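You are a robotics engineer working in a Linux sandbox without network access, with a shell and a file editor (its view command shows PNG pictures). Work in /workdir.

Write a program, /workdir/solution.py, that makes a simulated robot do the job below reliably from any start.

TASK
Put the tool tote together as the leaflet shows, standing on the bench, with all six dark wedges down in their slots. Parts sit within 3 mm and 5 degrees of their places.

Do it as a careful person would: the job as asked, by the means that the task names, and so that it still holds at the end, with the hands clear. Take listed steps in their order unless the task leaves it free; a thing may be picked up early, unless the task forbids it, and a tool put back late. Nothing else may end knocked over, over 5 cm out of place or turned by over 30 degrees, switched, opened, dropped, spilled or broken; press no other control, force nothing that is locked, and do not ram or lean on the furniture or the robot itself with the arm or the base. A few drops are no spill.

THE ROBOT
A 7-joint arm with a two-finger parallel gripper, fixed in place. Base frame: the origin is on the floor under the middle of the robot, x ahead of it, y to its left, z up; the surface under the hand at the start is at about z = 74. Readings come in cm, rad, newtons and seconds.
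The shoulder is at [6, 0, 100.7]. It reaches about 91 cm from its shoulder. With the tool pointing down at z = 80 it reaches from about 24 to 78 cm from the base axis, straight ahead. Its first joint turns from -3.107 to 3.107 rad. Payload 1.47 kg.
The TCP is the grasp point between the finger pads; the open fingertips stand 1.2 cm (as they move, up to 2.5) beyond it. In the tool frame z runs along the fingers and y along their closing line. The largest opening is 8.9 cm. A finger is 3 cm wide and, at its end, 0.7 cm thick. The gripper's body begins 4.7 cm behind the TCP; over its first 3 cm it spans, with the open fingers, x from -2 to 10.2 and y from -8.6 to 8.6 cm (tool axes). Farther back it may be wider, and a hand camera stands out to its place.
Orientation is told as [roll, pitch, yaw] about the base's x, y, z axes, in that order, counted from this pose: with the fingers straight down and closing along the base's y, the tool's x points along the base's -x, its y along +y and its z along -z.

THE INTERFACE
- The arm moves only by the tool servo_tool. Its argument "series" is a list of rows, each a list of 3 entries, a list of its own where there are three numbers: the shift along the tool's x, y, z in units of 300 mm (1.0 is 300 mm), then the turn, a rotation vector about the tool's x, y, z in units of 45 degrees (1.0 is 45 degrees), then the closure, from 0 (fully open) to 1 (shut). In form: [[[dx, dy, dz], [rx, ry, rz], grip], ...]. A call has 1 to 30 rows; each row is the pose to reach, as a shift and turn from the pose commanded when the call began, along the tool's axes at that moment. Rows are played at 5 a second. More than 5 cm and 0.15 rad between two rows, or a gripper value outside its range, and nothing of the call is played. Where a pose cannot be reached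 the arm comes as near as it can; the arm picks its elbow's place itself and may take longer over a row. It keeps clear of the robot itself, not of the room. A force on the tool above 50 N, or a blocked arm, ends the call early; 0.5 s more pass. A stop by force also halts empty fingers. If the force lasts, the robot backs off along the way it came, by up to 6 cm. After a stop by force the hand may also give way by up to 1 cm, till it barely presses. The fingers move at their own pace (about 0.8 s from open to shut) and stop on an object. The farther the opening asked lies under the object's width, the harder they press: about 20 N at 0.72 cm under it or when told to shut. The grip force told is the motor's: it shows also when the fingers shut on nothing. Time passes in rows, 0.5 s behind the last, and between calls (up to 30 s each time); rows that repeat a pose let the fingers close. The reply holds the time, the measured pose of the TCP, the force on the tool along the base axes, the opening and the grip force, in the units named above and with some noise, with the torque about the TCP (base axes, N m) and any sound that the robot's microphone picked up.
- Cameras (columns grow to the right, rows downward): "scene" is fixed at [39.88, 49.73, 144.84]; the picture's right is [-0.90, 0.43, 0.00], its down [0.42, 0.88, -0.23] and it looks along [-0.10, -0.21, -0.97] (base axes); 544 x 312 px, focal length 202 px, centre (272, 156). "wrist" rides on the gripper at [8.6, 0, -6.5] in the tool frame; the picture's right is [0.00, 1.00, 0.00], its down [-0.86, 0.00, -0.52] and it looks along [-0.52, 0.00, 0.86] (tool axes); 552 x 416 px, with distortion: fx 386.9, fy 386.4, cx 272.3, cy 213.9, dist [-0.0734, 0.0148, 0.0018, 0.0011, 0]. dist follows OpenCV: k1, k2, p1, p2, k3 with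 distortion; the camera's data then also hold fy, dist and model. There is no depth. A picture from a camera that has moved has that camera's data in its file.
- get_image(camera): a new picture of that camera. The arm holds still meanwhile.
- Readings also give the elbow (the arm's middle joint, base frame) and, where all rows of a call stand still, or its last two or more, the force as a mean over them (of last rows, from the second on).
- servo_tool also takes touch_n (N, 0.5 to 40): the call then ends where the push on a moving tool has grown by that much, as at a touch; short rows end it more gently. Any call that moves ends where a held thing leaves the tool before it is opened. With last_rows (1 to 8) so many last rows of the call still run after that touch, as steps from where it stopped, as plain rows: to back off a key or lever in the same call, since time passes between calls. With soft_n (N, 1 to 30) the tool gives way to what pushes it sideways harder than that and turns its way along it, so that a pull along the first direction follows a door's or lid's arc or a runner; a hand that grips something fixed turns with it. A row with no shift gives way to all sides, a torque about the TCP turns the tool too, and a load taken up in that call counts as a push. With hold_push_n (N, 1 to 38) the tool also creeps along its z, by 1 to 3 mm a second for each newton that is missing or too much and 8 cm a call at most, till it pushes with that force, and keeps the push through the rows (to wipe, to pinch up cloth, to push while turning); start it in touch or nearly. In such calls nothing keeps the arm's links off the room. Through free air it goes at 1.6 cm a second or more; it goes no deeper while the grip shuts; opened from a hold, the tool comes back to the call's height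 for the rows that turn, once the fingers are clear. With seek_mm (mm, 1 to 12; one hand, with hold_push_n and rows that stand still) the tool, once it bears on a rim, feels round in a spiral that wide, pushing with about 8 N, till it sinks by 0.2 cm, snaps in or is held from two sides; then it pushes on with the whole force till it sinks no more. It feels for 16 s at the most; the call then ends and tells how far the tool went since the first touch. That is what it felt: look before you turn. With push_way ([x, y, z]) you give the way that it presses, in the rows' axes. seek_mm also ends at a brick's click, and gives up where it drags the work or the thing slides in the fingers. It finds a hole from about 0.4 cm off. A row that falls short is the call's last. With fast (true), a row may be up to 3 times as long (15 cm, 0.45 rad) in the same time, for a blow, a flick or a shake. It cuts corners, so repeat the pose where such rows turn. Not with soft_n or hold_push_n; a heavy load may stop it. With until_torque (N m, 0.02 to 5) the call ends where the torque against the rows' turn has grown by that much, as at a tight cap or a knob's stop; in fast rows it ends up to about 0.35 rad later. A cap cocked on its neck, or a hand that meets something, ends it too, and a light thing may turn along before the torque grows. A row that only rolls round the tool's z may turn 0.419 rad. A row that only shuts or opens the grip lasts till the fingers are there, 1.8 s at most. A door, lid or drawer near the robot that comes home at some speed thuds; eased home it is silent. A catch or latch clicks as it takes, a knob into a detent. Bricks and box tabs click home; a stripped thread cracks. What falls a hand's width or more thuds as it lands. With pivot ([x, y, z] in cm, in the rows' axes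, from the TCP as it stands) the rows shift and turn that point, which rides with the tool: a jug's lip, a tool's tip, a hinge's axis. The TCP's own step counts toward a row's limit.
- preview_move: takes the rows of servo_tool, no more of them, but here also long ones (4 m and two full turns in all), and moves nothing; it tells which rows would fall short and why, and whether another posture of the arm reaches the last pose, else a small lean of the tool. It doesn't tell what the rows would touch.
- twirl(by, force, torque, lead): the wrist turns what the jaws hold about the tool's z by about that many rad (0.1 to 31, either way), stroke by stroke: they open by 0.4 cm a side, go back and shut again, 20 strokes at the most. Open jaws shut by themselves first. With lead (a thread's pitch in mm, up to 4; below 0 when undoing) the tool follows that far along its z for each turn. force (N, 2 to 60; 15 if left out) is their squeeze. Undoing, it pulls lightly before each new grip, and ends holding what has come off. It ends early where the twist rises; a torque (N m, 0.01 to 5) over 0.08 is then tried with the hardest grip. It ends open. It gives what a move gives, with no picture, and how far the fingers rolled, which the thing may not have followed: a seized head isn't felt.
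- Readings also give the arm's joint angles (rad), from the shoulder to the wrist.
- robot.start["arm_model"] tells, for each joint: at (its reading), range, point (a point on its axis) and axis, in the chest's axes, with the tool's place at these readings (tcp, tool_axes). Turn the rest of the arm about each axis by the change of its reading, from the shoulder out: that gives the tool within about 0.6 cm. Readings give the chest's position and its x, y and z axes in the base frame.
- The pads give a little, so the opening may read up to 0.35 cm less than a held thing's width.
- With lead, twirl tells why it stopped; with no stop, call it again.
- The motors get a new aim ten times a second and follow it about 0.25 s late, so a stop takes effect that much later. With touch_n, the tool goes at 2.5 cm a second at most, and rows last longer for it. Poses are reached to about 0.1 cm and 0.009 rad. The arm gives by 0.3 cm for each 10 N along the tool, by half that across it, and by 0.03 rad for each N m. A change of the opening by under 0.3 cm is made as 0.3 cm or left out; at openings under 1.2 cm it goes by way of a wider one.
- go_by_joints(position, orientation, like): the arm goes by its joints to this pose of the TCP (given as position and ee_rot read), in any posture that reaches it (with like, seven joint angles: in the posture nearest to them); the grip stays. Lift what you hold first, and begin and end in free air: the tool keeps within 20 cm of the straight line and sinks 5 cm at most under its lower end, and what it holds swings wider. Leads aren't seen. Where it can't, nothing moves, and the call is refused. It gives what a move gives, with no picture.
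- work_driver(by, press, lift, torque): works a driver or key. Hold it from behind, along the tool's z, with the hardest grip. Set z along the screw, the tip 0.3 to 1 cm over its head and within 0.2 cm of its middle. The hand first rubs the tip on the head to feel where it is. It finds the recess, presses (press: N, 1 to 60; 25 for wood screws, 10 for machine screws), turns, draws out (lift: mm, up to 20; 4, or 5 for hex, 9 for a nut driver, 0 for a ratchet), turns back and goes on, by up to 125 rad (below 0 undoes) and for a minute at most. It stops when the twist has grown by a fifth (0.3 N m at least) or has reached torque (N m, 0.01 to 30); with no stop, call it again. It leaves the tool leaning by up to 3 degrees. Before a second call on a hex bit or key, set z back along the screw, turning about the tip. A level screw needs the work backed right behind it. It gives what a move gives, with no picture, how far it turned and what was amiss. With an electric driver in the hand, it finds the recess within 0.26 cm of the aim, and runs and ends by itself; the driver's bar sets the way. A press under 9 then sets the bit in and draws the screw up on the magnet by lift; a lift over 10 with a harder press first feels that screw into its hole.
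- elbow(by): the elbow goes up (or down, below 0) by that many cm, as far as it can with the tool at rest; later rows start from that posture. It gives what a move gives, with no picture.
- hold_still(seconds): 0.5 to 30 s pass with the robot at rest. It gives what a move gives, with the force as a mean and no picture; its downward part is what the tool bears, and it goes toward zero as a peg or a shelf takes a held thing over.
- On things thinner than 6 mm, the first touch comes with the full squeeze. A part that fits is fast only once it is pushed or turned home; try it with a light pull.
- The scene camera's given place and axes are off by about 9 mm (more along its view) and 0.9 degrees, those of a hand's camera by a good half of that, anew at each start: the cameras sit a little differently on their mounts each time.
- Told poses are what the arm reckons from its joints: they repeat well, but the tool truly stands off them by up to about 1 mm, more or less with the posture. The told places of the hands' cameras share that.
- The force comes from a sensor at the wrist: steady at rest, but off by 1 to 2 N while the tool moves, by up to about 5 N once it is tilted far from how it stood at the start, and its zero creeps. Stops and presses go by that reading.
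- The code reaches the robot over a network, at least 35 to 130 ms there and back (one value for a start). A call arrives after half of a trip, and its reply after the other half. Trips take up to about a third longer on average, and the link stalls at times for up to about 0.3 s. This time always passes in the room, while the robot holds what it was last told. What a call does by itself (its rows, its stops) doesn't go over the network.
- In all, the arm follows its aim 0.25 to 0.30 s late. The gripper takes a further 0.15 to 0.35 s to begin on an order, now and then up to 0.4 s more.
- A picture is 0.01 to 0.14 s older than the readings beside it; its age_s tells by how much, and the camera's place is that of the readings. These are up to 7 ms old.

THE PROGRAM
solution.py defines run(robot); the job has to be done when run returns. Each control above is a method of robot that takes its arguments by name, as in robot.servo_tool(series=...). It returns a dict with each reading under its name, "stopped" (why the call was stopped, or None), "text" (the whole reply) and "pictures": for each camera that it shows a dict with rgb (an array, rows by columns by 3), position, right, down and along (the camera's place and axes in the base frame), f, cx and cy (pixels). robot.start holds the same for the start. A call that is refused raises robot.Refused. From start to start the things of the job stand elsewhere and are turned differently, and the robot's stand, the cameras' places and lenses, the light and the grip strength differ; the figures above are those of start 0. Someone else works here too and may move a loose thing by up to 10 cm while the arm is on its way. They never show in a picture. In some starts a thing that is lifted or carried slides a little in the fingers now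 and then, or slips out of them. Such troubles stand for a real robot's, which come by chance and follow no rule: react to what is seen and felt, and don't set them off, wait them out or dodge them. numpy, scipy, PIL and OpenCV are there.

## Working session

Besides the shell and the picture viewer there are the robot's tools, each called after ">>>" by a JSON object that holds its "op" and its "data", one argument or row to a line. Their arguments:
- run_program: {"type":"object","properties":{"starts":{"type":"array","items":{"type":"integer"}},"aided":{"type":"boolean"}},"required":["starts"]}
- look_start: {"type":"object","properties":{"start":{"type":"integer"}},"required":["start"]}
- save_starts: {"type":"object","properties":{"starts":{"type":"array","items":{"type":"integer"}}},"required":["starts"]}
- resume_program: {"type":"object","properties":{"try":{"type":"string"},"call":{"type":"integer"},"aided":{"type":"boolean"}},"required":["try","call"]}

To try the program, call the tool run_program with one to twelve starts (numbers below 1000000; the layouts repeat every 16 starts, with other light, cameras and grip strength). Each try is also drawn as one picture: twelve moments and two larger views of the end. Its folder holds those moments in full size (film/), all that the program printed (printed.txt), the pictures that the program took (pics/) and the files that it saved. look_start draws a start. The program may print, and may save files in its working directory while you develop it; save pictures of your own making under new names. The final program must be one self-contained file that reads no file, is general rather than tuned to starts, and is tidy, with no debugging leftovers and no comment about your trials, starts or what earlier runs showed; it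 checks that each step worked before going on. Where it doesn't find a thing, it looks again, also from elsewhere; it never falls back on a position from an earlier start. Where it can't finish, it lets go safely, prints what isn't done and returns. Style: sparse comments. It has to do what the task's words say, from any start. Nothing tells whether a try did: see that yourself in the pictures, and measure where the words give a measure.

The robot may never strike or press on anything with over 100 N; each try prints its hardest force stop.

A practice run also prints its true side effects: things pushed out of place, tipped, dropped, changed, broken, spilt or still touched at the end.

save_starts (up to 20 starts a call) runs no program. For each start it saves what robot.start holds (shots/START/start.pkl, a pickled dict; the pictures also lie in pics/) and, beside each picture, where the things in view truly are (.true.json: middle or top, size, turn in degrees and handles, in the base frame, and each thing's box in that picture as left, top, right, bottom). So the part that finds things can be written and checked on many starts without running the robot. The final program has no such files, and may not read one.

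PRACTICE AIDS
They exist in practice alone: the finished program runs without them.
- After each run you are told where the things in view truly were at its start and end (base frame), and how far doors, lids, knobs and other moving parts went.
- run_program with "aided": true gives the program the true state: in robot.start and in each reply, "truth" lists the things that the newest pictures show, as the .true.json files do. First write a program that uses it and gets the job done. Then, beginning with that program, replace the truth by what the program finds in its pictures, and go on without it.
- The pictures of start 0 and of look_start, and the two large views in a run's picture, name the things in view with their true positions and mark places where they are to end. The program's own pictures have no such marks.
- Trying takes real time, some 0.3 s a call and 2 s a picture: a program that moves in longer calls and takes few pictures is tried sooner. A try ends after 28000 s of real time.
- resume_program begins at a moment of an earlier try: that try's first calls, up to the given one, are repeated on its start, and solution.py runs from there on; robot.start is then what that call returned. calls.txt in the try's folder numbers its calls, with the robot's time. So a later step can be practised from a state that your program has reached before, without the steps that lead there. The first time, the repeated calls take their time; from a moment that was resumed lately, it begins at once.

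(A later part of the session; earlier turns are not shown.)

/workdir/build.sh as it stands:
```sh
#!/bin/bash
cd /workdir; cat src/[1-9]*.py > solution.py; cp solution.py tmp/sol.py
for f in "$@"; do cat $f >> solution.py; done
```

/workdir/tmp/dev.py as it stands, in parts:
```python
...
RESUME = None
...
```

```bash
        for width in np.unique(widths):
            points = np.concatenate([solid.hull for opening in (width, width + SPARE) for solid in hand(opening)])
            some = good & (widths == width)
            good[some] = (poses[some, 2, :3] @ points.T).min(1) + poses[some, 2, 3] > self.level + 0.17
        for back in (HOVER, 0):
            if good.any():
                good[good] = self.arm.solve(poses[good] @ shift(0, 0, -back))[1]
        return good

    def hindrances(self, poses, width, target=None):
        """The loose things in the way of the hand at these poses, or None if something else is."""
        found, tote = set(), self.tote()
        for T in poses:
            if self.beyond_fence(carry(T, hand(width + SPARE)[1].hull)).max() > 10:
                return None
            for thing, gap in self.gaps(T, width + SPARE, 0.5):
                if gap < (0.15 if thing is target or thing in tote else 0.45):
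                    if thing is target or thing in tote or thing.shape in (STAND, LEAFLET):
                        return None
                    found.add(thing)
        return found

    def in_the_way_of(self, grip, width, target):
        return self.hindrances([grip @ shift(0, 0, -back) for back in (0, 2, 4, HOVER)], width, target)

    def swept(self, seat):
        """The loose things that the part would meet on its way in."""
        poses = [self.place_of(seat, left) for left in np.arange(0, seat.start + 1.5, 1.4)]
        return {thing for thing in self.things if thing not in self.tote()
                and any(seat.shape.gap(thing.shape, inv(T) @ thing.T, 1) < 0.8 for T in poses)}

    def grip_costs(self, shape, T, G, area):
        """Steep, broad grips over the middle are the best."""
        poses = T @ G
        lever = norm((poses[..., :3, 3] + 1.5 * poses[..., :3, 2] - carry(T, shape.middle))[..., :2])
        return tilts(poses) + 0.12 * lever - 0.7 * np.log(area)

    def strokes(self, seat, left, homes):
        """For each grip on the bar, the depth left once the fingers have come up to an end."""
        way = self.bottom.T[:3, :3] @ seat.way
        along = (homes[:, :3, 3] - self.bottom.T[:3, 3]) @ way
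        until = np.maximum(0, np.where(along + left > 11, 13.3, -8.1) - along)
        sees_tip = (homes[:, :3, 0] @ way < -0.9) & (np.abs(along + 7.5) < 0.8)
        for gate in seat.gates:
            if left > gate - 0.3:
                until = np.where(sees_tip, until, np.maximum(until, gate + 0.6))
        return until

    def seat_grips(self, seat, left, steepest):
        """The grips that suit the seat, best first: index, cost and the depth that they leave."""
        grasps, place = grasps_of(seat.shape), self.place_of(seat)
        homes, way = place @ grasps.G, self.bottom.T[:3, :3] @ seat.way
        until = self.strokes(seat, left, homes) if seat.shape is HANDLE else np.zeros(len(homes))
        good = (until == 0) | (until < min(left, seat.gates[0]) - 2)
        for depth in (np.full(len(homes), left), until):
            poses = homes[good]
            poses[:, :3, 3] += np.outer(depth[good], way)
            good[good] = self.workable(poses, grasps.width[good], steepest)
        costs = self.grip_costs(seat.shape, place, grasps.G, grasps.area) + until
        return sorted(((i, costs[i], until[i]) for i in np.nonzero(good)[0]), key=lambda row: row[1])

    def plan_fitting(self, seat, things, left, steepest):
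        """The best way to bring one of these things to the seat, or None."""
        grasps, rows = grasps_of(seat.shape), self.seat_grips(seat, left, steepest)
        if not rows:
            return None
        index, swept, options = np.array([row[0] for row in rows]), self.swept(seat), []

        @functools.lru_cache(None)
        def at_seat(i, until):
            poses = [self.place_of(seat, depth) @ grasps.G[i] for depth in np.linspace(until, left, 4)]
            return self.hindrances(poses + [poses[0] @ shift(0, 0, -back) for back in (2, 4)], grasps.width[i])

        for thing, twin in itertools.product(things, seat.shape.twins):
            poses = thing.T @ twin @ grasps.G[index]
            far = 0.01 * norm(thing.middle - self.place_of(seat)[:3, 3])
            if left == seat.start or np.trace(inv(self.place_of(seat, left))[:3, :3] @ (thing.T @ twin)[:3, :3]) > 2:
                options += [(rows[k][1] + tilts(poses[k]) + far, k, thing, twin)
                            for k in np.nonzero(self.workable(poses, grasps.width[index], 1.1))[0]]
        best = None
        for cost, k, thing, twin in sorted(options, key=lambda option: option[0]):
            if best and cost > best.cost - 0.2:
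                break
            i, _, until = rows[k]
            there = at_seat(i, until)
            here = None if there is None else self.in_the_way_of(thing.T @ twin @ grasps.G[i], grasps.width[i], thing)
            if here is not None:
                plan = Plan(thing, twin, grasps.G[i], grasps.width[i], until, cost, (here | there | swept) - {thing})
                best = plan if best is None or plan.cost < best.cost else best
        return best

    def free_spots(self, thing, rest):
        """Poses on the bench with room round them, clear of the work on the tote: the best ones and their costs."""
        low, cell = self.outline.min(0) - 20, 0.5
        free = np.ones(((self.outline.max(0) + 20 - low) / cell).astype(int)[::-1], np.uint8)
        inside = np.zeros_like(free)

        def paint(image, points, value):
            cv2.fillConvexPoly(image, cv2.convexHull(((points[:, :2] - low) / cell).round().astype(np.int32)), value)

        paint(inside, self.outline, 1)
        paint(free, carry(self.bottom.T, box(-17, 17, -7.5, 7.5, 0, 0)), 0)
        for other in self.things:
            if other is not thing:
                paint(free, carry(other.T, other.shape.hull), 0)
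        room = cv2.distanceTransform(free, cv2.DIST_L2, 5) * cell * inside
        grid = floor_grid(self.outline.min(0), self.outline.max(0), 1.5).reshape(-1, 2)
        reach = np.maximum(0, np.abs(norm(grid - self.arm.shoulder[:2]) - 48) - 12)
        skin, rows = np.r_[thing.shape.hull, thing.shape.skin[::len(thing.shape.skin) // 40]], []
        for turn in np.arange(12) * np.pi / 6:
            T = shift(0, 0, self.level) @ spin(turn * Z) @ rest
            least = sample(room, (grid[:, None] + carry(T, skin)[:, :2] - low) / cell).min(1)
            costs = 0.012 * norm(grid - thing.middle[:2]) + 0.2 * reach - 0.5 * np.minimum(least, 4.5)
            costs += 0.1 * norm(rotvec(inv(T) @ thing.T)) + np.where(least < 1.3, np.inf, 0)
            for _ in range(8):
                k = costs.argmin()
                rows.append((costs[k], shift(*grid[k], 0) @ T))
                costs[norm(grid - grid[k]) < 4] = np.inf
        rows = sorted((row for row in rows if row[0] < np.inf), key=lambda row: row[0])
        return np.array([T for _, T in rows]).reshape(-1, 4, 4), [cost for cost, _ in rows]

    def plan_moving(self, thing, rests, next_grips=()):
        """The best way to set the thing down elsewhere, in the first of these rests that can be had, or None."""
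        shape, grasps = thing.shape, grasps_of(thing.shape)
        skews = [np.eye(4)] + [spin_about(1.5 * Z, angle * X) for angle in (0.2, -0.2, 0.4, -0.4)]
        for rest, skew in itertools.product(rests, skews):
            spots, spot_costs = self.free_spots(thing, rest)
            if len(next_grips) and len(spots):
                order = np.nonzero(sum(self.workable(spots @ twin @ grasps.G[i], np.full(len(spots), grasps.width[i]), 1.1)
                                       for twin in shape.twins for i in next_grips))[0]
                spots, spot_costs = spots[order], [spot_costs[k] for k in order]
            if not len(spots):
                continue
            good = tilts(rest @ grasps.G) < 1.1
            good[good] = self.workable(thing.T @ grasps.G[good] @ skew, grasps.width[good], 1.1)
            costs = self.grip_costs(shape, thing.T, grasps.G, grasps.area) + tilts(rest @ grasps.G) ** 2
            best = None
            for i in sorted(np.nonzero(good)[0], key=lambda i: costs[i])[:400]:
                if best and costs[i] + spot_costs[0] > best.cost - 0.4:
                    break
                G, width = grasps.G[i], grasps.width[i]
                here = self.in_the_way_of(thing.T @ G @ skew, width, thing)
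                if here is None:
                    continue
                for k in np.nonzero(self.workable(spots @ G, np.full(len(spots), width), 1.1))[0][:12]:
                    if self.in_the_way_of(spots[k] @ G, width, None) in (set(), {thing}):
                        plan = Plan(thing, np.eye(4), G, width, spots[k], costs[i] + spot_costs[k], here, skew)
                        best = plan if best is None or plan.cost < best.cost else best
                        break
            if best:
                return best
E
cat > src/60_job.py <<'E'

# ---------------------------------------------------------------- the job

# Offsets across the way (aside, and square to that) to try in turn where a part does not enter.
NUDGES = [(0, 0), (0, 0), (0.06, 0), (-0.06, 0), (0, 0.05), (0, -0.05), (0.11, 0), (-0.11, 0),
          (0.05, 0.05), (-0.05, -0.05), (0.05, -0.05), (-0.05, 0.05)]


class Job(Planner):
    def __init__(self, robot):
        super().__init__(robot)
        self.steps = leaflet_steps()

    def take(self, plan):
        """Grips the thing as planned, after a last look at it."""
        arm, thing = self.arm, plan.thing
        thing.T = thought = thing.T @ plan.twin
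        self.travel(thing.T @ plan.grip @ shift(0, 0, -HOVER), plan.width + SPARE)
        self.look()
        if any(other.lost for other in self.things) or norm(thing.skin - carry(thought, thing.shape.skin)).max() > 0.8:
            raise Trouble('things have moved')
        grip = thing.T @ plan.grip
        if not self.go([grip @ shift(0, 0, -k) for k in (4.5, 3.5, 2.7, 2, 1.4, 0.9, 0.5, 0.2, 0)], touch_n=6):
            arm.move(grip @ shift(0, 0, -HOVER))
            thing.lost = True
            raise Trouble('the fingers met something')
        arm.set_opening(0)
        if not -0.5 < arm.opening - plan.width < 0.25:
            self.let_go(plan.width)
            thing.lost = True
            raise Trouble(f'no grip on the {thing.shape.name}')
        off = inv(arm.measured) @ thing.T @ plan.G
        self.hold = shift(off[:3, 3] * [1, 0, 1]) @ spin(rotvec(off) * Y) @ inv(plan.G)
        self.held, self.width = thing, plan.width
        self.look()

    def let_go(self, width):
        arm, self.held = self.arm, None
        arm.set_opening(width + SPARE)
        arm.follow([arm.T @ shift(0, 0, -k) for k in (0.4, 1, 2, 3, 4.5, HOVER)])

    def creep(self, way, steps, most, rest=None):
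        """Goes on by single millimetres till the push reaches `most`. Tells whether it went all the way."""
        rest = self.arm.force() if rest is None else rest
        for _ in range(steps):
            if not self.go([shift(0.1 * way) @ self.arm.T] * 4) or (rest - self.arm.felt) @ way > most:
                return False
        return True

    def set_down(self, T):
        self.travel(shift(1.2 * Z) @ T @ inv(self.hold))
        self.look()
        self.go(line(self.arm.T, shift(0.2 * Z) @ T @ inv(self.hold), 0.4))
        self.creep(-Z, 10, 0.6)
        self.let_go(self.width)
        self.look()

    def move_aside(self, thing, next_grips=(), depth=0):
        """Sets the thing down in a free place: upright, or else on another face."""
        upright, *rests = thing.shape.rests
        rests = [rest for rest in rests if all((rest @ twin)[2, :3] @ thing.T[2, :3] < 0.9 for twin in thing.shape.twins)]
        plan = (self.plan_moving(thing, [upright], next_grips)
                or (upright[2, :3] @ thing.T[2, :3] < 0.9 and self.plan_moving(thing, rests)))
        if not plan or depth > 2:
            raise Trouble(f'the {thing.shape.name} cannot be moved')
        if plan.blockers:
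            return self.move_aside(min(plan.blockers, key=lambda other: other.shape.radius), depth=depth + 1)
        self.take(plan)
        self.set_down(plan.goal)

    def aim(self, seat, left, nudge=(0, 0)):
        offset = nudge[0] * seat.aside + nudge[1] * np.cross(seat.way, seat.aside)
        if seat.shape is SIDE:
            offset = offset - 0.02 * seat.aside  # the groove's inner wall guides it, the outer does not
        return shift(self.bottom.T[:3, :3] @ offset) @ self.place_of(seat, left)

    def align(self, seat, gate, nudge):
        """Brings the held part square before a gate.

        The servo comes to rest up to half a millimetre off, anew after each small detour;
        so it makes detours until the picture shows the part in line.
        """
        arm, thing, R = self.arm, self.held, self.bottom.T[:3, :3]
        way, aside = R @ seat.way, R @ seat.aside
        leads = [-14 * seat.way + 0.8 * Z] if seat.shape is HANDLE else seat.leads
        across = np.eye(3) - np.outer(way, way) - (np.outer(Z, Z) if seat.shape is END else 0)
        errors = [np.zeros(6)]
        for k in range(9):
            lag = np.mean(errors[1:] or errors, 0)
            goal = self.aim(seat, gate + 0.22, nudge) @ inv(self.hold) @ shift(-lag[:3]) @ spin(-lag[3:])
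            if gate == seat.gates[0]:
                detour = shift(0.9 * way + 0.35 * (aside + np.cross(way, aside))) @ goal @ spin([0.025] * 3)
            else:
                hole = carry(self.place_of(seat), 10.7 * seat.way + 0.8 * Z)
                detour = shift(0.4 * way) @ spin_about(hole, 0.025 * (aside + np.cross(way, aside))) @ goal
            if seat.shape is END:
                goal = shift(0.2 * Z) @ goal
            self.go(line(arm.T, detour, 0.5) + [detour] + line(detour, goal, 0.4) + [goal])
            if seat.shape is END:
                self.creep(-Z, 7, 0.7)
            commanded, view = arm.T, self.look()
            off = inv(commanded) @ view.tool
            errors.append(np.r_[off[:3, 3], rotvec(off)])
            wanted = self.aim(seat, gate + 0.22, nudge)
            miss = np.abs((carry(thing.T, leads) - carry(wanted, leads)) @ across @ R).max()
            skew = norm(rotvec(inv(wanted) @ thing.T))
            slack = (3 if seat.shape is WEDGE else 1) * (1 + 0.12 * k)
            if miss < 0.02 * slack and skew < 0.007 * slack:
                return

    def enter(self, seat, gate):
        way = self.bottom.T[:3, :3] @ seat.way
        for nudge in NUDGES:
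            self.align(seat, gate, nudge)
            before = self.depth_left(seat, self.held) - gate
            free = self.creep(-way, max(2, round(before / 0.1) + 4), {END: 6, WEDGE: 5, HANDLE: 2}.get(seat.shape, 1.2))
            self.look()
            if free and self.depth_left(seat, self.held) < gate - 0.18:
                return
            self.go(line(self.arm.T, shift(0.7 * way) @ self.arm.T, 0.3))
        raise Trouble(f'the {seat.shape.name} does not enter')

    def advance(self, seat, left):
        """Slides the held part along its way till this much is left."""
        arm, thing = self.arm, self.held
        for _ in range(9):
            now = self.depth_left(seat, thing)
            if now < left + 0.06:
                return
            way, step = self.place_of(seat, 1)[:3, 3] - self.place_of(seat)[:3, 3], min(now - left, 6)
            start = self.place_of(seat, now) @ inv(self.hold) if seat.shape is HANDLE else arm.T
            if not self.go(line(arm.T, start, 0.3) + line(start, shift(-step * way) @ start, 0.25), touch_n=7):
                self.go([shift(0.2 * way) @ arm.T] * 2)
            self.look()
        raise Trouble(f'the {seat.shape.name} is stuck')

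    def insert(self, seat, until):
        thing, R = self.held, self.bottom.T[:3, :3]
        if not self.engaged(seat, thing):
            self.travel(shift(0.5 * R @ seat.aside) @ self.place_of(seat, seat.start) @ inv(self.hold))
            self.look()
        for gate in seat.gates:
            if until < gate < self.depth_left(seat, thing) + 0.3:
                if gate != seat.gates[0]:
                    self.advance(seat, gate + 0.7)
                self.enter(seat, gate)
        if seat.shape is HANDLE:
            return self.advance(seat, until)
        self.advance(seat, 0.3)
        self.creep(-R @ seat.way, 6, 5 if seat.shape is END else 2)
        self.look()

    def engaged(self, seat, thing):
        """Whether the thing has entered the seat, if only by a little."""
        left = self.depth_left(seat, thing)
        return -2 < left < seat.gates[0] - 0.1 and any(
            norm(carry(thing.T @ twin, seat.leads) - carry(self.place_of(seat, left), seat.leads)).max()
            < (2 if seat.shape is HANDLE else 0.5) for twin in seat.shape.twins)

    def offset_from(self, seat, T):
        off = inv(self.bottom.T @ seat.T) @ T
        return norm(carry(off, seat.shape.middle) - seat.shape.middle), norm(rotvec(off))

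    def check(self, seat, thing):
        """Counts the thing as seated if a picture shows it in its place."""
        view = self.look()
        fit = self.refit([thing], view, ANYHOW / 10, ANYHOW)
        distance, angle = self.offset_from(seat, fit.T)
        if fit.score < 0.45:
            thing.lost = True
        elif distance < 0.2 and angle < 0.07:
            off = inv(self.bottom.T @ seat.T) @ fit.T
            thing.T, thing.lost = self.bottom.T @ seat.T @ levelled(off, 0), False
            seat.thing, thing.seat = thing, seat
        else:
            thing.T, thing.lost = fit.T, False

    def choose(self, seats):
        """The next seat to fill and a plan for it. Parts that have entered already come first."""
        loose = [thing for thing in self.of(seats[0].shape) if not thing.seat]
        for seat, thing in itertools.product(seats, loose):
            if self.engaged(seat, thing):
                return seat, self.plan_fitting(seat, [thing], self.depth_left(seat, thing), 0.7)
        plans = []
        for seat in seats:
            for side in (1, -1) if seat.shape is HANDLE else ():
                near = norm(carry(self.bottom.T, 32 * side * X) - self.arm.shoulder)
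                if abs(near - 58) <= abs(norm(carry(self.bottom.T, -32 * side * X) - self.arm.shoulder) - 58):
                    seat.way = side * X
            plan = self.plan_fitting(seat, loose, seat.start, {WEDGE: 0.7, END: 0.3}.get(seat.shape, 0.05))
            plans += [(seat, plan)] if plan else []
            if plan and not plan.blockers and seat.shape is WEDGE:
                break
        return min(plans, key=lambda pair: pair[1].cost, default=(seats[0], None))

    def do_next(self, seats):
        for thing in self.things:
            if thing.lost:
                self.find_again(thing)
        seat, plan = self.choose(seats)
        if plan is None:
            loose = [thing for thing in self.of(seat.shape) if not thing.seat]
            grips = self.seat_grips(seat, seat.start, 0.7 if seat.shape is WEDGE else 0.05)
            self.move_aside(loose[0], [row[0] for row in grips[:4]])
        elif plan.blockers:
            self.move_aside(min(plan.blockers, key=lambda other: other.shape.radius))
        else:
            self.take(plan)
            self.insert(seat, plan.goal)
            self.let_go(plan.width)
            self.check(seat, plan.thing)

    def assemble(self):
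        troubles = 0
        for _ in range(70):
            seats = next(filter(None, ([seat for seat in step if not seat.thing] for step in self.steps)), None)
            if seats is None:
                return
            try:
                self.do_next(seats)
            except Trouble as trouble:
                print(f'Trouble: {trouble}.')
                troubles += 1
                if troubles > 3 or self.held:
                    raise


def run(robot):
    job = Job(robot)
    job.survey()
    job.assemble()
E
python3 - <<'E'
p='/workdir/src/30_arm.py'; s=open(p).read()
s=s.replace('''    def force(self):
        self.follow([self.T] * 3)
        return np.array(self.reply.get('mean force', self.reply['ft_force']))
''','''    @property
    def felt(self):
        return np.array(self.reply.get('mean force', self.reply['ft_force']))

    def force(self):
        self.follow([self.T] * 3)
        return self.felt
''')
open(p,'w').write(s)
E
cat > tmp/dev.py <<'E'


# ======== dev wrapper
import pickle, os, time, traceback
RESUME = None
STOP_AFTER = None
#DEVCONF
class _R:
    def __init__(s, robot): s.robot, s.start, s.n = robot, robot.start, 0
    def __getattr__(s, name):
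        f = getattr(s.robot, name)
        def g(**k):
            s.n += 1
            o = f(**k)
            if name != 'get_image' and (o['stopped'] or 'out of reach' in o['text'] or 'sound' in o['text'].lower()):
                _log('  !', name, o['stopped'], [l for l in o['text'].split('\n') if 'reach' in l or 'ound' in l])
            return o
        return g
_LOG = []
_S = {'job': None, 'pic': 0, 'r': None}
def _log(*a):
    with open('log.txt', 'a') as f: f.write('%4d %s\n' % (_S['r'].n, ' '.join(str(x) for x in a).replace('np.float64', '')))
def _r(v, n=2): return np.round(v, n).tolist()
SH = {s.name: s for s in (BOTTOM, END, SIDE, DIVIDER, HANDLE, WEDGE, STAND, LEAFLET)}
class _P(pickle.Pickler):
    def persistent_id(s, o): return o.name if isinstance(o, Shape) else 'robot' if isinstance(o, _R) else None
class _U(pickle.Unpickler):
    def persistent_load(s, i): return _S['r'] if i == 'robot' else SH[i]
    def find_class(s, m, n): return globals()[n] if n in ('Job', 'Arm', 'Thing', 'Seat', 'Camera', 'View', 'Plan') else super().find_class(m, n)
def _state(o): return {k: v for k, v in o.__dict__.items()}
def _save(name):
    j = _S['job']; d = _state(j); a = _state(j.arm); a['reply'] = {k: v for k, v in a['reply'].items() if k != 'pictures'}
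    a['camera'] = _state(a['camera']); d['arm'] = a
    objs = j.things + [s for st in j.steps for s in st]
    class P(_P):
        def persistent_id(s, o):
            if isinstance(o, (Thing, Seat)): return 'obj%d' % objs.index(o)
            return _P.persistent_id(s, o)
    P(open(name, 'wb')).dump((d, [_state(o) for o in objs]))
def _load(name, n_things=16):
    objs = {}
    class U(_U):
        def persistent_load(s, i):
            if i.startswith('obj'): return objs.setdefault(int(i[3:]), object.__new__(Thing))
            return _U.persistent_load(s, i)
    d, states = U(open(name, 'rb')).load()
    for k, st in enumerate(states):
        o = objs.setdefault(k, object.__new__(Thing)); o.__dict__.update(st)
        if 'gates' in st: o.__class__ = Seat
    j = object.__new__(Job); a = object.__new__(Arm); a.__dict__.update(d['arm']); c = Camera(); c.__dict__.update(a.camera); a.camera = c
    j.__dict__.update(d); j.arm = a
    return j
def _overlay(j, v):
    im = cv2.resize(v.image[..., ::-1].astype(np.uint8), None, fx=2, fy=2, interpolation=cv2.INTER_CUBIC)
    for t in j.things:
        for p in (v.project(carry(t.T, t.shape.edges[v.visible(t, j.things)]))[0] * 2 + .5).round().astype(int):
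            im[p[1]:p[1] + 2, p[0]:p[0] + 2] = (0, 0, 255) if t.lost else (255, 0, 255) if t is j.held else (255, 255, 0) if t in j.tote() else (0, 255, 0)
    return im
def _wrap(cls, name, before=None, after=None):
    old = getattr(cls, name)
    def f(self, *a, **k):
        if before: before(self, *a, **k)
        o = old(self, *a, **k)
        if after: after(self, o, *a, **k)
        return o
    setattr(cls, name, f)
def _after_look(j, v):
    n = _S['r'].n
    cv2.imwrite('L%04d.jpg' % n, _overlay(j, v), [1, 85]); _save('K%04d.pkl' % n)
    msg = ''
    if j.held:
        f = Fit([j.held], [v], j.things, IN_HAND / 100, v.tool, (2, 2)); h = j.hold @ _S.get('hold0', np.eye(4))
        msg = 'held %.2f/%d d%s r%s' % (f.score, f.count, _r(h[:3, 3]), _r(rotvec(h), 3))
        s = _S.get('seat')
        if s:
            left = j.depth_left(s, j.held); w = j.place_of(s, left); leads = [-14 * s.way + 0.8 * Z] if s.shape is HANDLE else s.leads
            msg += ' left %.2f miss %s rot %s' % (left, _r((carry(j.held.T, leads) - carry(w, leads)) @ j.bottom.T[:3, :3] * 10, 1), _r(rotvec(j.held.T @ inv(w)) @ j.bottom.T[:3, :3], 3))
    f = Fit(j.tote(), [v], j.things, IN_PLAY / 100, None, (2, 2))
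    _log('look', msg, 'tote %.2f/%d' % (f.score, f.count), _r(j.bottom.T[:3, 3]), [t.shape.name for t in j.things if t.lost] or '')
def _before_next(j, seats):
    _S['seat'] = None; _save('S%04d.pkl' % _S['r'].n)
    done = sum(bool(s.thing) for st in j.steps for s in st)
    _log('== next', seats[0].shape.name, 'done', done, 'clock', j.arm.reply.get('clock'), 'cpu', round(time.process_time()))
    if STOP_AFTER is not None and done >= STOP_AFTER: raise SystemExit
def _before_take(j, p):
    _S['hold0'] = p.G
    _log('take', p.thing.shape.name, _r(p.thing.middle, 1), 'G', _r(p.G[:3, 3]), 'tilt', _r(tilts(p.thing.T @ p.twin @ p.grip)), 'w', p.width, 'goal', _r(p.goal if np.ndim(p.goal) == 0 else p.goal[:3, 3], 1))
_wrap(Lookout, 'look', None, _after_look)
_wrap(Job, 'do_next', _before_next)
_wrap(Job, 'take', _before_take, lambda j, o, p: _log('  opening', j.arm.opening))
_wrap(Job, 'insert', lambda j, s, u: _S.update(seat=s))
_wrap(Job, 'align', lambda j, s, g, n: _log('align', g, n))
_wrap(Job, 'creep', lambda j, *a: _S.update(n0=_S['r'].n), lambda j, o, *a: _log('  creep', o, 'steps', _S['r'].n - _S['n0'] - 1, 'of', a[1], 'F', _r(j.arm.felt, 1)))
_wrap(Job, 'check', None, lambda j, o, s, t: _log('check', bool(s.thing), t.lost, _r((inv(j.bottom.T @ s.T) @ t.T)[:3, 3]), _r(rotvec(inv(j.bottom.T @ s.T) @ t.T), 3)))
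_wrap(Lookout, 'find_again', lambda j, t: _log('find', t.shape.name, _r(t.middle, 1)), lambda j, o, t: _log('  found', _r(t.middle, 1), 'up', _r(t.T[2, :3])))
_wrap(Lookout, 'survey', None, lambda j, o: _log('survey', len(j.things), 'level', _r(j.level), 'cam', _r(j.arm.camera.offset[:3, 3])))
_oi = Trouble.__init__
Trouble.__init__ = lambda s, m: (_log('TROUBLE', m), _oi(s, m))[1]
_run = run
def run(robot):
    r = _S['r'] = _R(robot)
    try:
        if RESUME:
            r.n = int(RESUME[-8:-4]); j = _S['job'] = _load(RESUME); j.assemble()
        else:
            _wrap(Job, '__init__', None, lambda j, o, rb: _S.update(job=j)); _run(r)
    except SystemExit: pass
    except Exception: _log(traceback.format_exc()); print(traceback.format_exc()[-400:])
    j = _S['job']; print('seated', sum(bool(s.thing) for st in j.steps for s in st), 'cpu', round(time.process_time()))
E
cat > dev.sh <<'E'
#!/bin/bash
# dev.sh "python config"
cd /workdir; sed "s|^#DEVCONF|$1|" tmp/dev.py > tmp/dev_built.py; ./build.sh tmp/dev_built.py; python3 -c "import ast;ast.parse(open('solution.py').read())"
E
chmod +x dev.sh; ./dev.sh "STOP_AFTER=3"
cat > tmp/t10.py <<'E'
# offline planning on the true layouts
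from sol import *
from lay import layout
import pickle,sys,time
LE={2:(70.5,60.1,-51),4:(61.1,57.5,-38),8:(77.5,49.4,-40),9:(77.9,-10.4,-91),12:(55.6,58.6,-37),0:(64.6,62.8,-50),1:(76.8,57.9,-48)}
class Rb: pass
class Sim(Job):
    def take(s,p):
        s.p=p; p.thing.T=p.thing.T@p.twin; s.arm.T=p.thing.T@p.grip; s.held,s.hold,s.width=p.thing,inv(p.G),p.width
    def set_down(s,T):
        s.route(shift(1.2*Z)@T@inv(s.hold),s.width)
        s.out.append('MOVE %s t%.1f'%(s.held.shape.name,tilts(s.arm.T))); s.held.T=T; s.held=None
    def insert(s,seat,until):
        if not s.engaged(seat,s.held): s.route(shift(0.5*s.bottom.T[:3,:3]@seat.aside)@s.place_of(seat,seat.start)@inv(s.hold),s.width)
        s.held.T=s.place_of(seat,until); s.out.append('%s t%.1f%s'%(seat.shape.name[:3],tilts(s.held.T@s.p.G),' %.1f'%until if until else '')); s.u=until
    def let_go(s,w): s.held=None
    def check(s,seat,t):
        if s.u==0: seat.thing,t.seat=t,seat
def make(k):
    r=Rb(); r.start=pickle.load(open(f'shots/{k}/start.pkl','rb')); j=Sim(r); j.things=layout(k); j.bottom=j.of(BOTTOM)[0]; j.out=[]
    if k in LE and not j.of(LEAFLET): j.things.append(Thing(LEAFLET,shift(*LE[k][:2],74)@spin(np.radians(LE[k][2])*Z)))
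    j.set_outline(np.concatenate([carry(t.T,t.shape.hull) for t in j.things])); return j
if __name__=='__main__':
  for k in map(int,sys.argv[1:]):
    j=make(k); t0=time.time()
    try: j.assemble()
    except Trouble as e: j.out.append('FAIL %s'%e)
    print(k,round(time.time()-t0),'; '.join(j.out),flush=True)
E
python3 tmp/t10.py 0 6
```

```text
0 12 end t0.3; MOVE wedge t0.3; MOVE divider t0.0; end t0.0; wed t0.3; wed t0.3; wed t0.3; wed t0.3; sid t0.0; sid t0.0; div t0.0; div t0.0; MOVE handle bar t0.2; han t0.0 20.8; han t0.0 4.6; han t0.0; wed t0.0; wed t0.0
6 8 MOVE wedge t0.0; end t0.0; MOVE wedge t0.0; end t0.0; wed t0.3; wed t0.3; wed t0.3; wed t0.3; sid t0.0; sid t0.0; MOVE divider t0.2; div t0.0; MOVE divider t0.3; div t0.0; MOVE handle bar t0.0; han t0.0 20.8; han t0.0 4.6; han t0.0; wed t0.0; wed t0.3
```

```bash
cd /workdir
python3 tmp/t10.py 1 2 3 4 5 7 8 9 10 11 12 13 14 15
```

```text
Trouble: no clear way.
1 7 MOVE wedge t0.0; end t0.0; MOVE end t0.3; MOVE handle bar t0.0; end t0.0; wed t0.3; FAIL no clear way
Trouble: no clear way.
2 3 end t0.0; MOVE wedge t0.0; MOVE wedge t0.0; MOVE handle bar t0.0; end t0.0; FAIL no clear way
Trouble: no clear way.
3 5 end t0.0; MOVE wedge t0.0; MOVE wedge t0.0; MOVE wedge t0.0; end t0.0; wed t0.3; wed t0.3; wed t0.3; FAIL no clear wayTraceback (most recent call last):
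  File "/workdir/tmp/t10.py", line 26, in <module>
    try: j.assemble()
         ~~~~~~~~~~^^
  File "/workdir/tmp/sol.py", line 1465, in assemble
    self.do_next(seats)
    ~~~~~~~~~~~~^^^^^^^
  File "/workdir/tmp/sol.py", line 1451, in do_next
    self.move_aside(min(plan.blockers, key=lambda other: other.shape.radius))
    ~~~~~~~~~~~~~~~^^^^^^^^^^^^^^^^^^^^^^^^^^^^^^^^^^^^^^^^^^^^^^^^^^^^^^^^^^
  File "/workdir/tmp/sol.py", line 1307, in move_aside
    plan = (self.plan_moving(thing, [upright], next_grips)
            ~~~~~~~~~~~~~~~~^^^^^^^^^^^^^^^^^^^^^^^^^^^^^^
  File "/workdir/tmp/sol.py", line 1218, in plan_moving
    shape, grasps = thing.shape, grasps_of(thing.shape)
                                 ~~~~~~~~~^^^^^^^^^^^^^
  File "/workdir/tmp/sol.py", line 716, in __init__
    PADS[shape], (1, -1), np.linspace(0, 2 * np.pi, 48 if small else 24, endpoint=False)):
    ~~~~^^^^^^^
KeyError: <sol.Shape object at 0x7f2580415590>
```

>>> {"op": "run_program", "data": {
  "starts": [6]
}}

```text
start 6: the program ran to its end; ended at 959 s after 305 calls; force stops 0; side effects: none; picture: runs/016_start6/film.png
truly, at the start (base frame, cm): tote bottom middle [47.2, 5.7, 76.0], turned -91.0 degrees; tote end middle [55.4, 27.7, 82.2], turned -77.0 degrees; tote end middle [56.8, -15.5, 82.2], turned 96.0 degrees; grooved side middle [49.3, 35.7, 76.7], turned 1.0 degrees; grooved side middle [38.9, -29.5, 76.7], turned -9.0 degrees; tote divider middle [56.3, 3.4, 76.0], turned 82.0 degrees; tote divider middle [71.4, -31.3, 76.0], turned 35.0 degrees; handle bar middle [36.8, -0.7, 74.8], turned -90.0 degrees; tusk wedge middle [31.8, 33.1, 76.1], turned 127.0 degrees; tusk wedge middle [24.6, -2.7, 76.1], turned 43.0 degrees; tusk wedge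 middle [58.7, 12.5, 76.1], turned -35.0 degrees; tusk wedge middle [39.1, 24.6, 76.1], turned 142.0 degrees; tusk wedge middle [32.4, 27.1, 76.1], turned 64.0 degrees; tusk wedge middle [41.0, -15.1, 76.1], turned 135.0 degrees
truly, at the end (base frame, cm): tote bottom middle [47.2, 5.7, 76.0], turned -91.0 degrees; tote end middle [55.4, 27.7, 82.2], turned -77.0 degrees; tote end middle [56.8, -15.5, 82.2], turned 96.0 degrees; grooved side middle [49.3, 35.7, 76.7], turned 1.0 degrees; grooved side middle [38.9, -29.5, 76.7], turned -9.0 degrees; tote divider middle [56.3, 3.4, 76.0], turned 82.0 degrees; handle bar middle [36.8, -0.7, 74.8], turned -90.0 degrees; tusk wedge middle [31.8, 33.1, 76.1], turned 127.0 degrees; tusk wedge middle [24.6, -2.7, 76.1], turned 43.0 degrees; tusk wedge middle [58.7, 12.5, 76.1], turned -35.0 degrees; tusk wedge middle [41.4, 29.1, 75.1], turned 120.0 degrees; tusk wedge middle [32.4, 27.1, 76.1], turned 64.0 degrees; tusk wedge middle [41.0, -15.1, 76.1], turned 135.0 degrees; key stand middle [29.2, 3.0, 75.4], turned -90.0 degrees; leaflet middle [74.4, 13.3, 87.3], turned -91.0 degrees
Trouble: things have moved.
Trouble: a wedge is not to be seen.
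Trouble: a wedge is not to be seen.
Trouble: a wedge is not to be seen.
~~~~~~~~~~^^^^^^^
  File "solution.py", line 1539, in f
    o = old(self, *a, **k)
  File "solution.py", line 1444, in do_next
    self.find_again(thing)
    ~~~~~~~~~~~~~~~^^^^^^^
  File "solution.py", line 1539, in f
    o = old(self, *a, **k)
  File "solution.py", line 1030, in find_again
    raise Trouble(f'a {thing.shape.name} is not to be seen')
<run_path>.Trouble: a wedge is not to be seen

seated 0 cpu 180
```

```bash
cd /workdir && cat runs/016_start6/log.txt | head -30 | cut -c1-220; sed -n 22,40p runs/016_start6/calls.txt | cut -c1-200; cat > tmp/L.py <<'E'
import sys,cv2,glob,numpy as np
d=glob.glob('runs/%s*'%sys.argv[1])[0]; ims=[cv2.imread('%s/L%04d.jpg'%(d,int(n))) for n in sys.argv[2:]]
if len(ims)>1: ims=[cv2.resize(i,None,fx=.72,fy=.72,interpolation=cv2.INTER_AREA) for i in ims]; ims+=[ims[0]*0]*(len(ims)%2); ims=[np.hstack(ims[i:i+2]) for i in range(0,len(ims),2)]
cv2.imwrite('tmp/v.png',np.vstack(ims))
E
```

```text
  29 survey 16 level 73.88 cam [0.43, -0.01, -0.3]
  29 == next end done 0 clock 63.7 cpu 28
  29 take wedge [39.1, 24.6, 76.0] G [0.0, 0.0, 4.35] tilt 0.0 w 1.2 goal [39.9, 28.2, 73.9]
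  32 look  tote 0.87/74 [47.24, 5.6, 73.87] 
  35 look held 0.76/14 d[-0.93, -0.0, 0.45] r[-0.001, 0.162, 0.0] tote 0.62/22 [47.24, 5.6, 73.88] 
  35   opening 1.2
  37 look held 0.67/9 d[-0.93, -0.01, 0.45] r[-0.0, 0.162, 0.0] tote 0.77/11 [47.24, 5.6, 73.88] 
  45   creep False steps 6 of 10 F [-0.4, -0.2, 2.4]
  48 look  tote 0.89/43 [47.24, 5.6, 73.88] 
  48 == next end done 0 clock 127.2 cpu 32
  48 take end [55.4, 27.7, 82.1] G [0.0, 0.0, 16.65] tilt 0.0 w 1.4 goal 0.0
  50 look  tote 0.94/119 [47.27, 5.63, 73.88] ['wedge']
  50 TROUBLE things have moved
  50 == next end done 0 clock 131.5 cpu 33
  50 find wedge [39.9, 28.2, 75.6]
 134 TROUBLE a wedge is not to be seen
 134 == next end done 0 clock 397.0 cpu 80
 134 find wedge [39.9, 28.2, 75.6]
 220 TROUBLE a wedge is not to be seen
 220 == next end done 0 clock 674.0 cpu 123
 220 find wedge [39.9, 28.2, 75.6]
 305 TROUBLE a wedge is not to be seen
 305 Traceback (most recent call last):
  File "solution.py", line 1582, in run
    _wrap(Job, '__init__', None, lambda j, o, rb: _S.update(job=j)); _run(r)
                                                                     ~~~~^^^
  File "solution.py", line 1476, in run
    job.assemble()
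    ~~~~~~~~~~~~^^
  File "solution.py", line 1465, in assemble
22 53.1 s servo_tool
23 53.2 s get_image
24 54.6 s go_by_joints
25 57.4 s servo_tool
26 57.5 s get_image
27 58.9 s go_by_joints
28 63.7 s servo_tool
29 63.8 s get_image
30 99.2 s servo_tool
31 103.6 s servo_tool
32 103.7 s get_image
33 107.2 s servo_tool
34 109.0 s servo_tool
35 109.1 s get_image
36 112.5 s servo_tool
37 112.6 s get_image
38 114.0 s servo_tool
39 115.3 s servo_tool
40 116.7 s servo_tool
```

```bash
cd /workdir && python3 tmp/L.py 016 32 35 37 48
```

```text
(no output)
```

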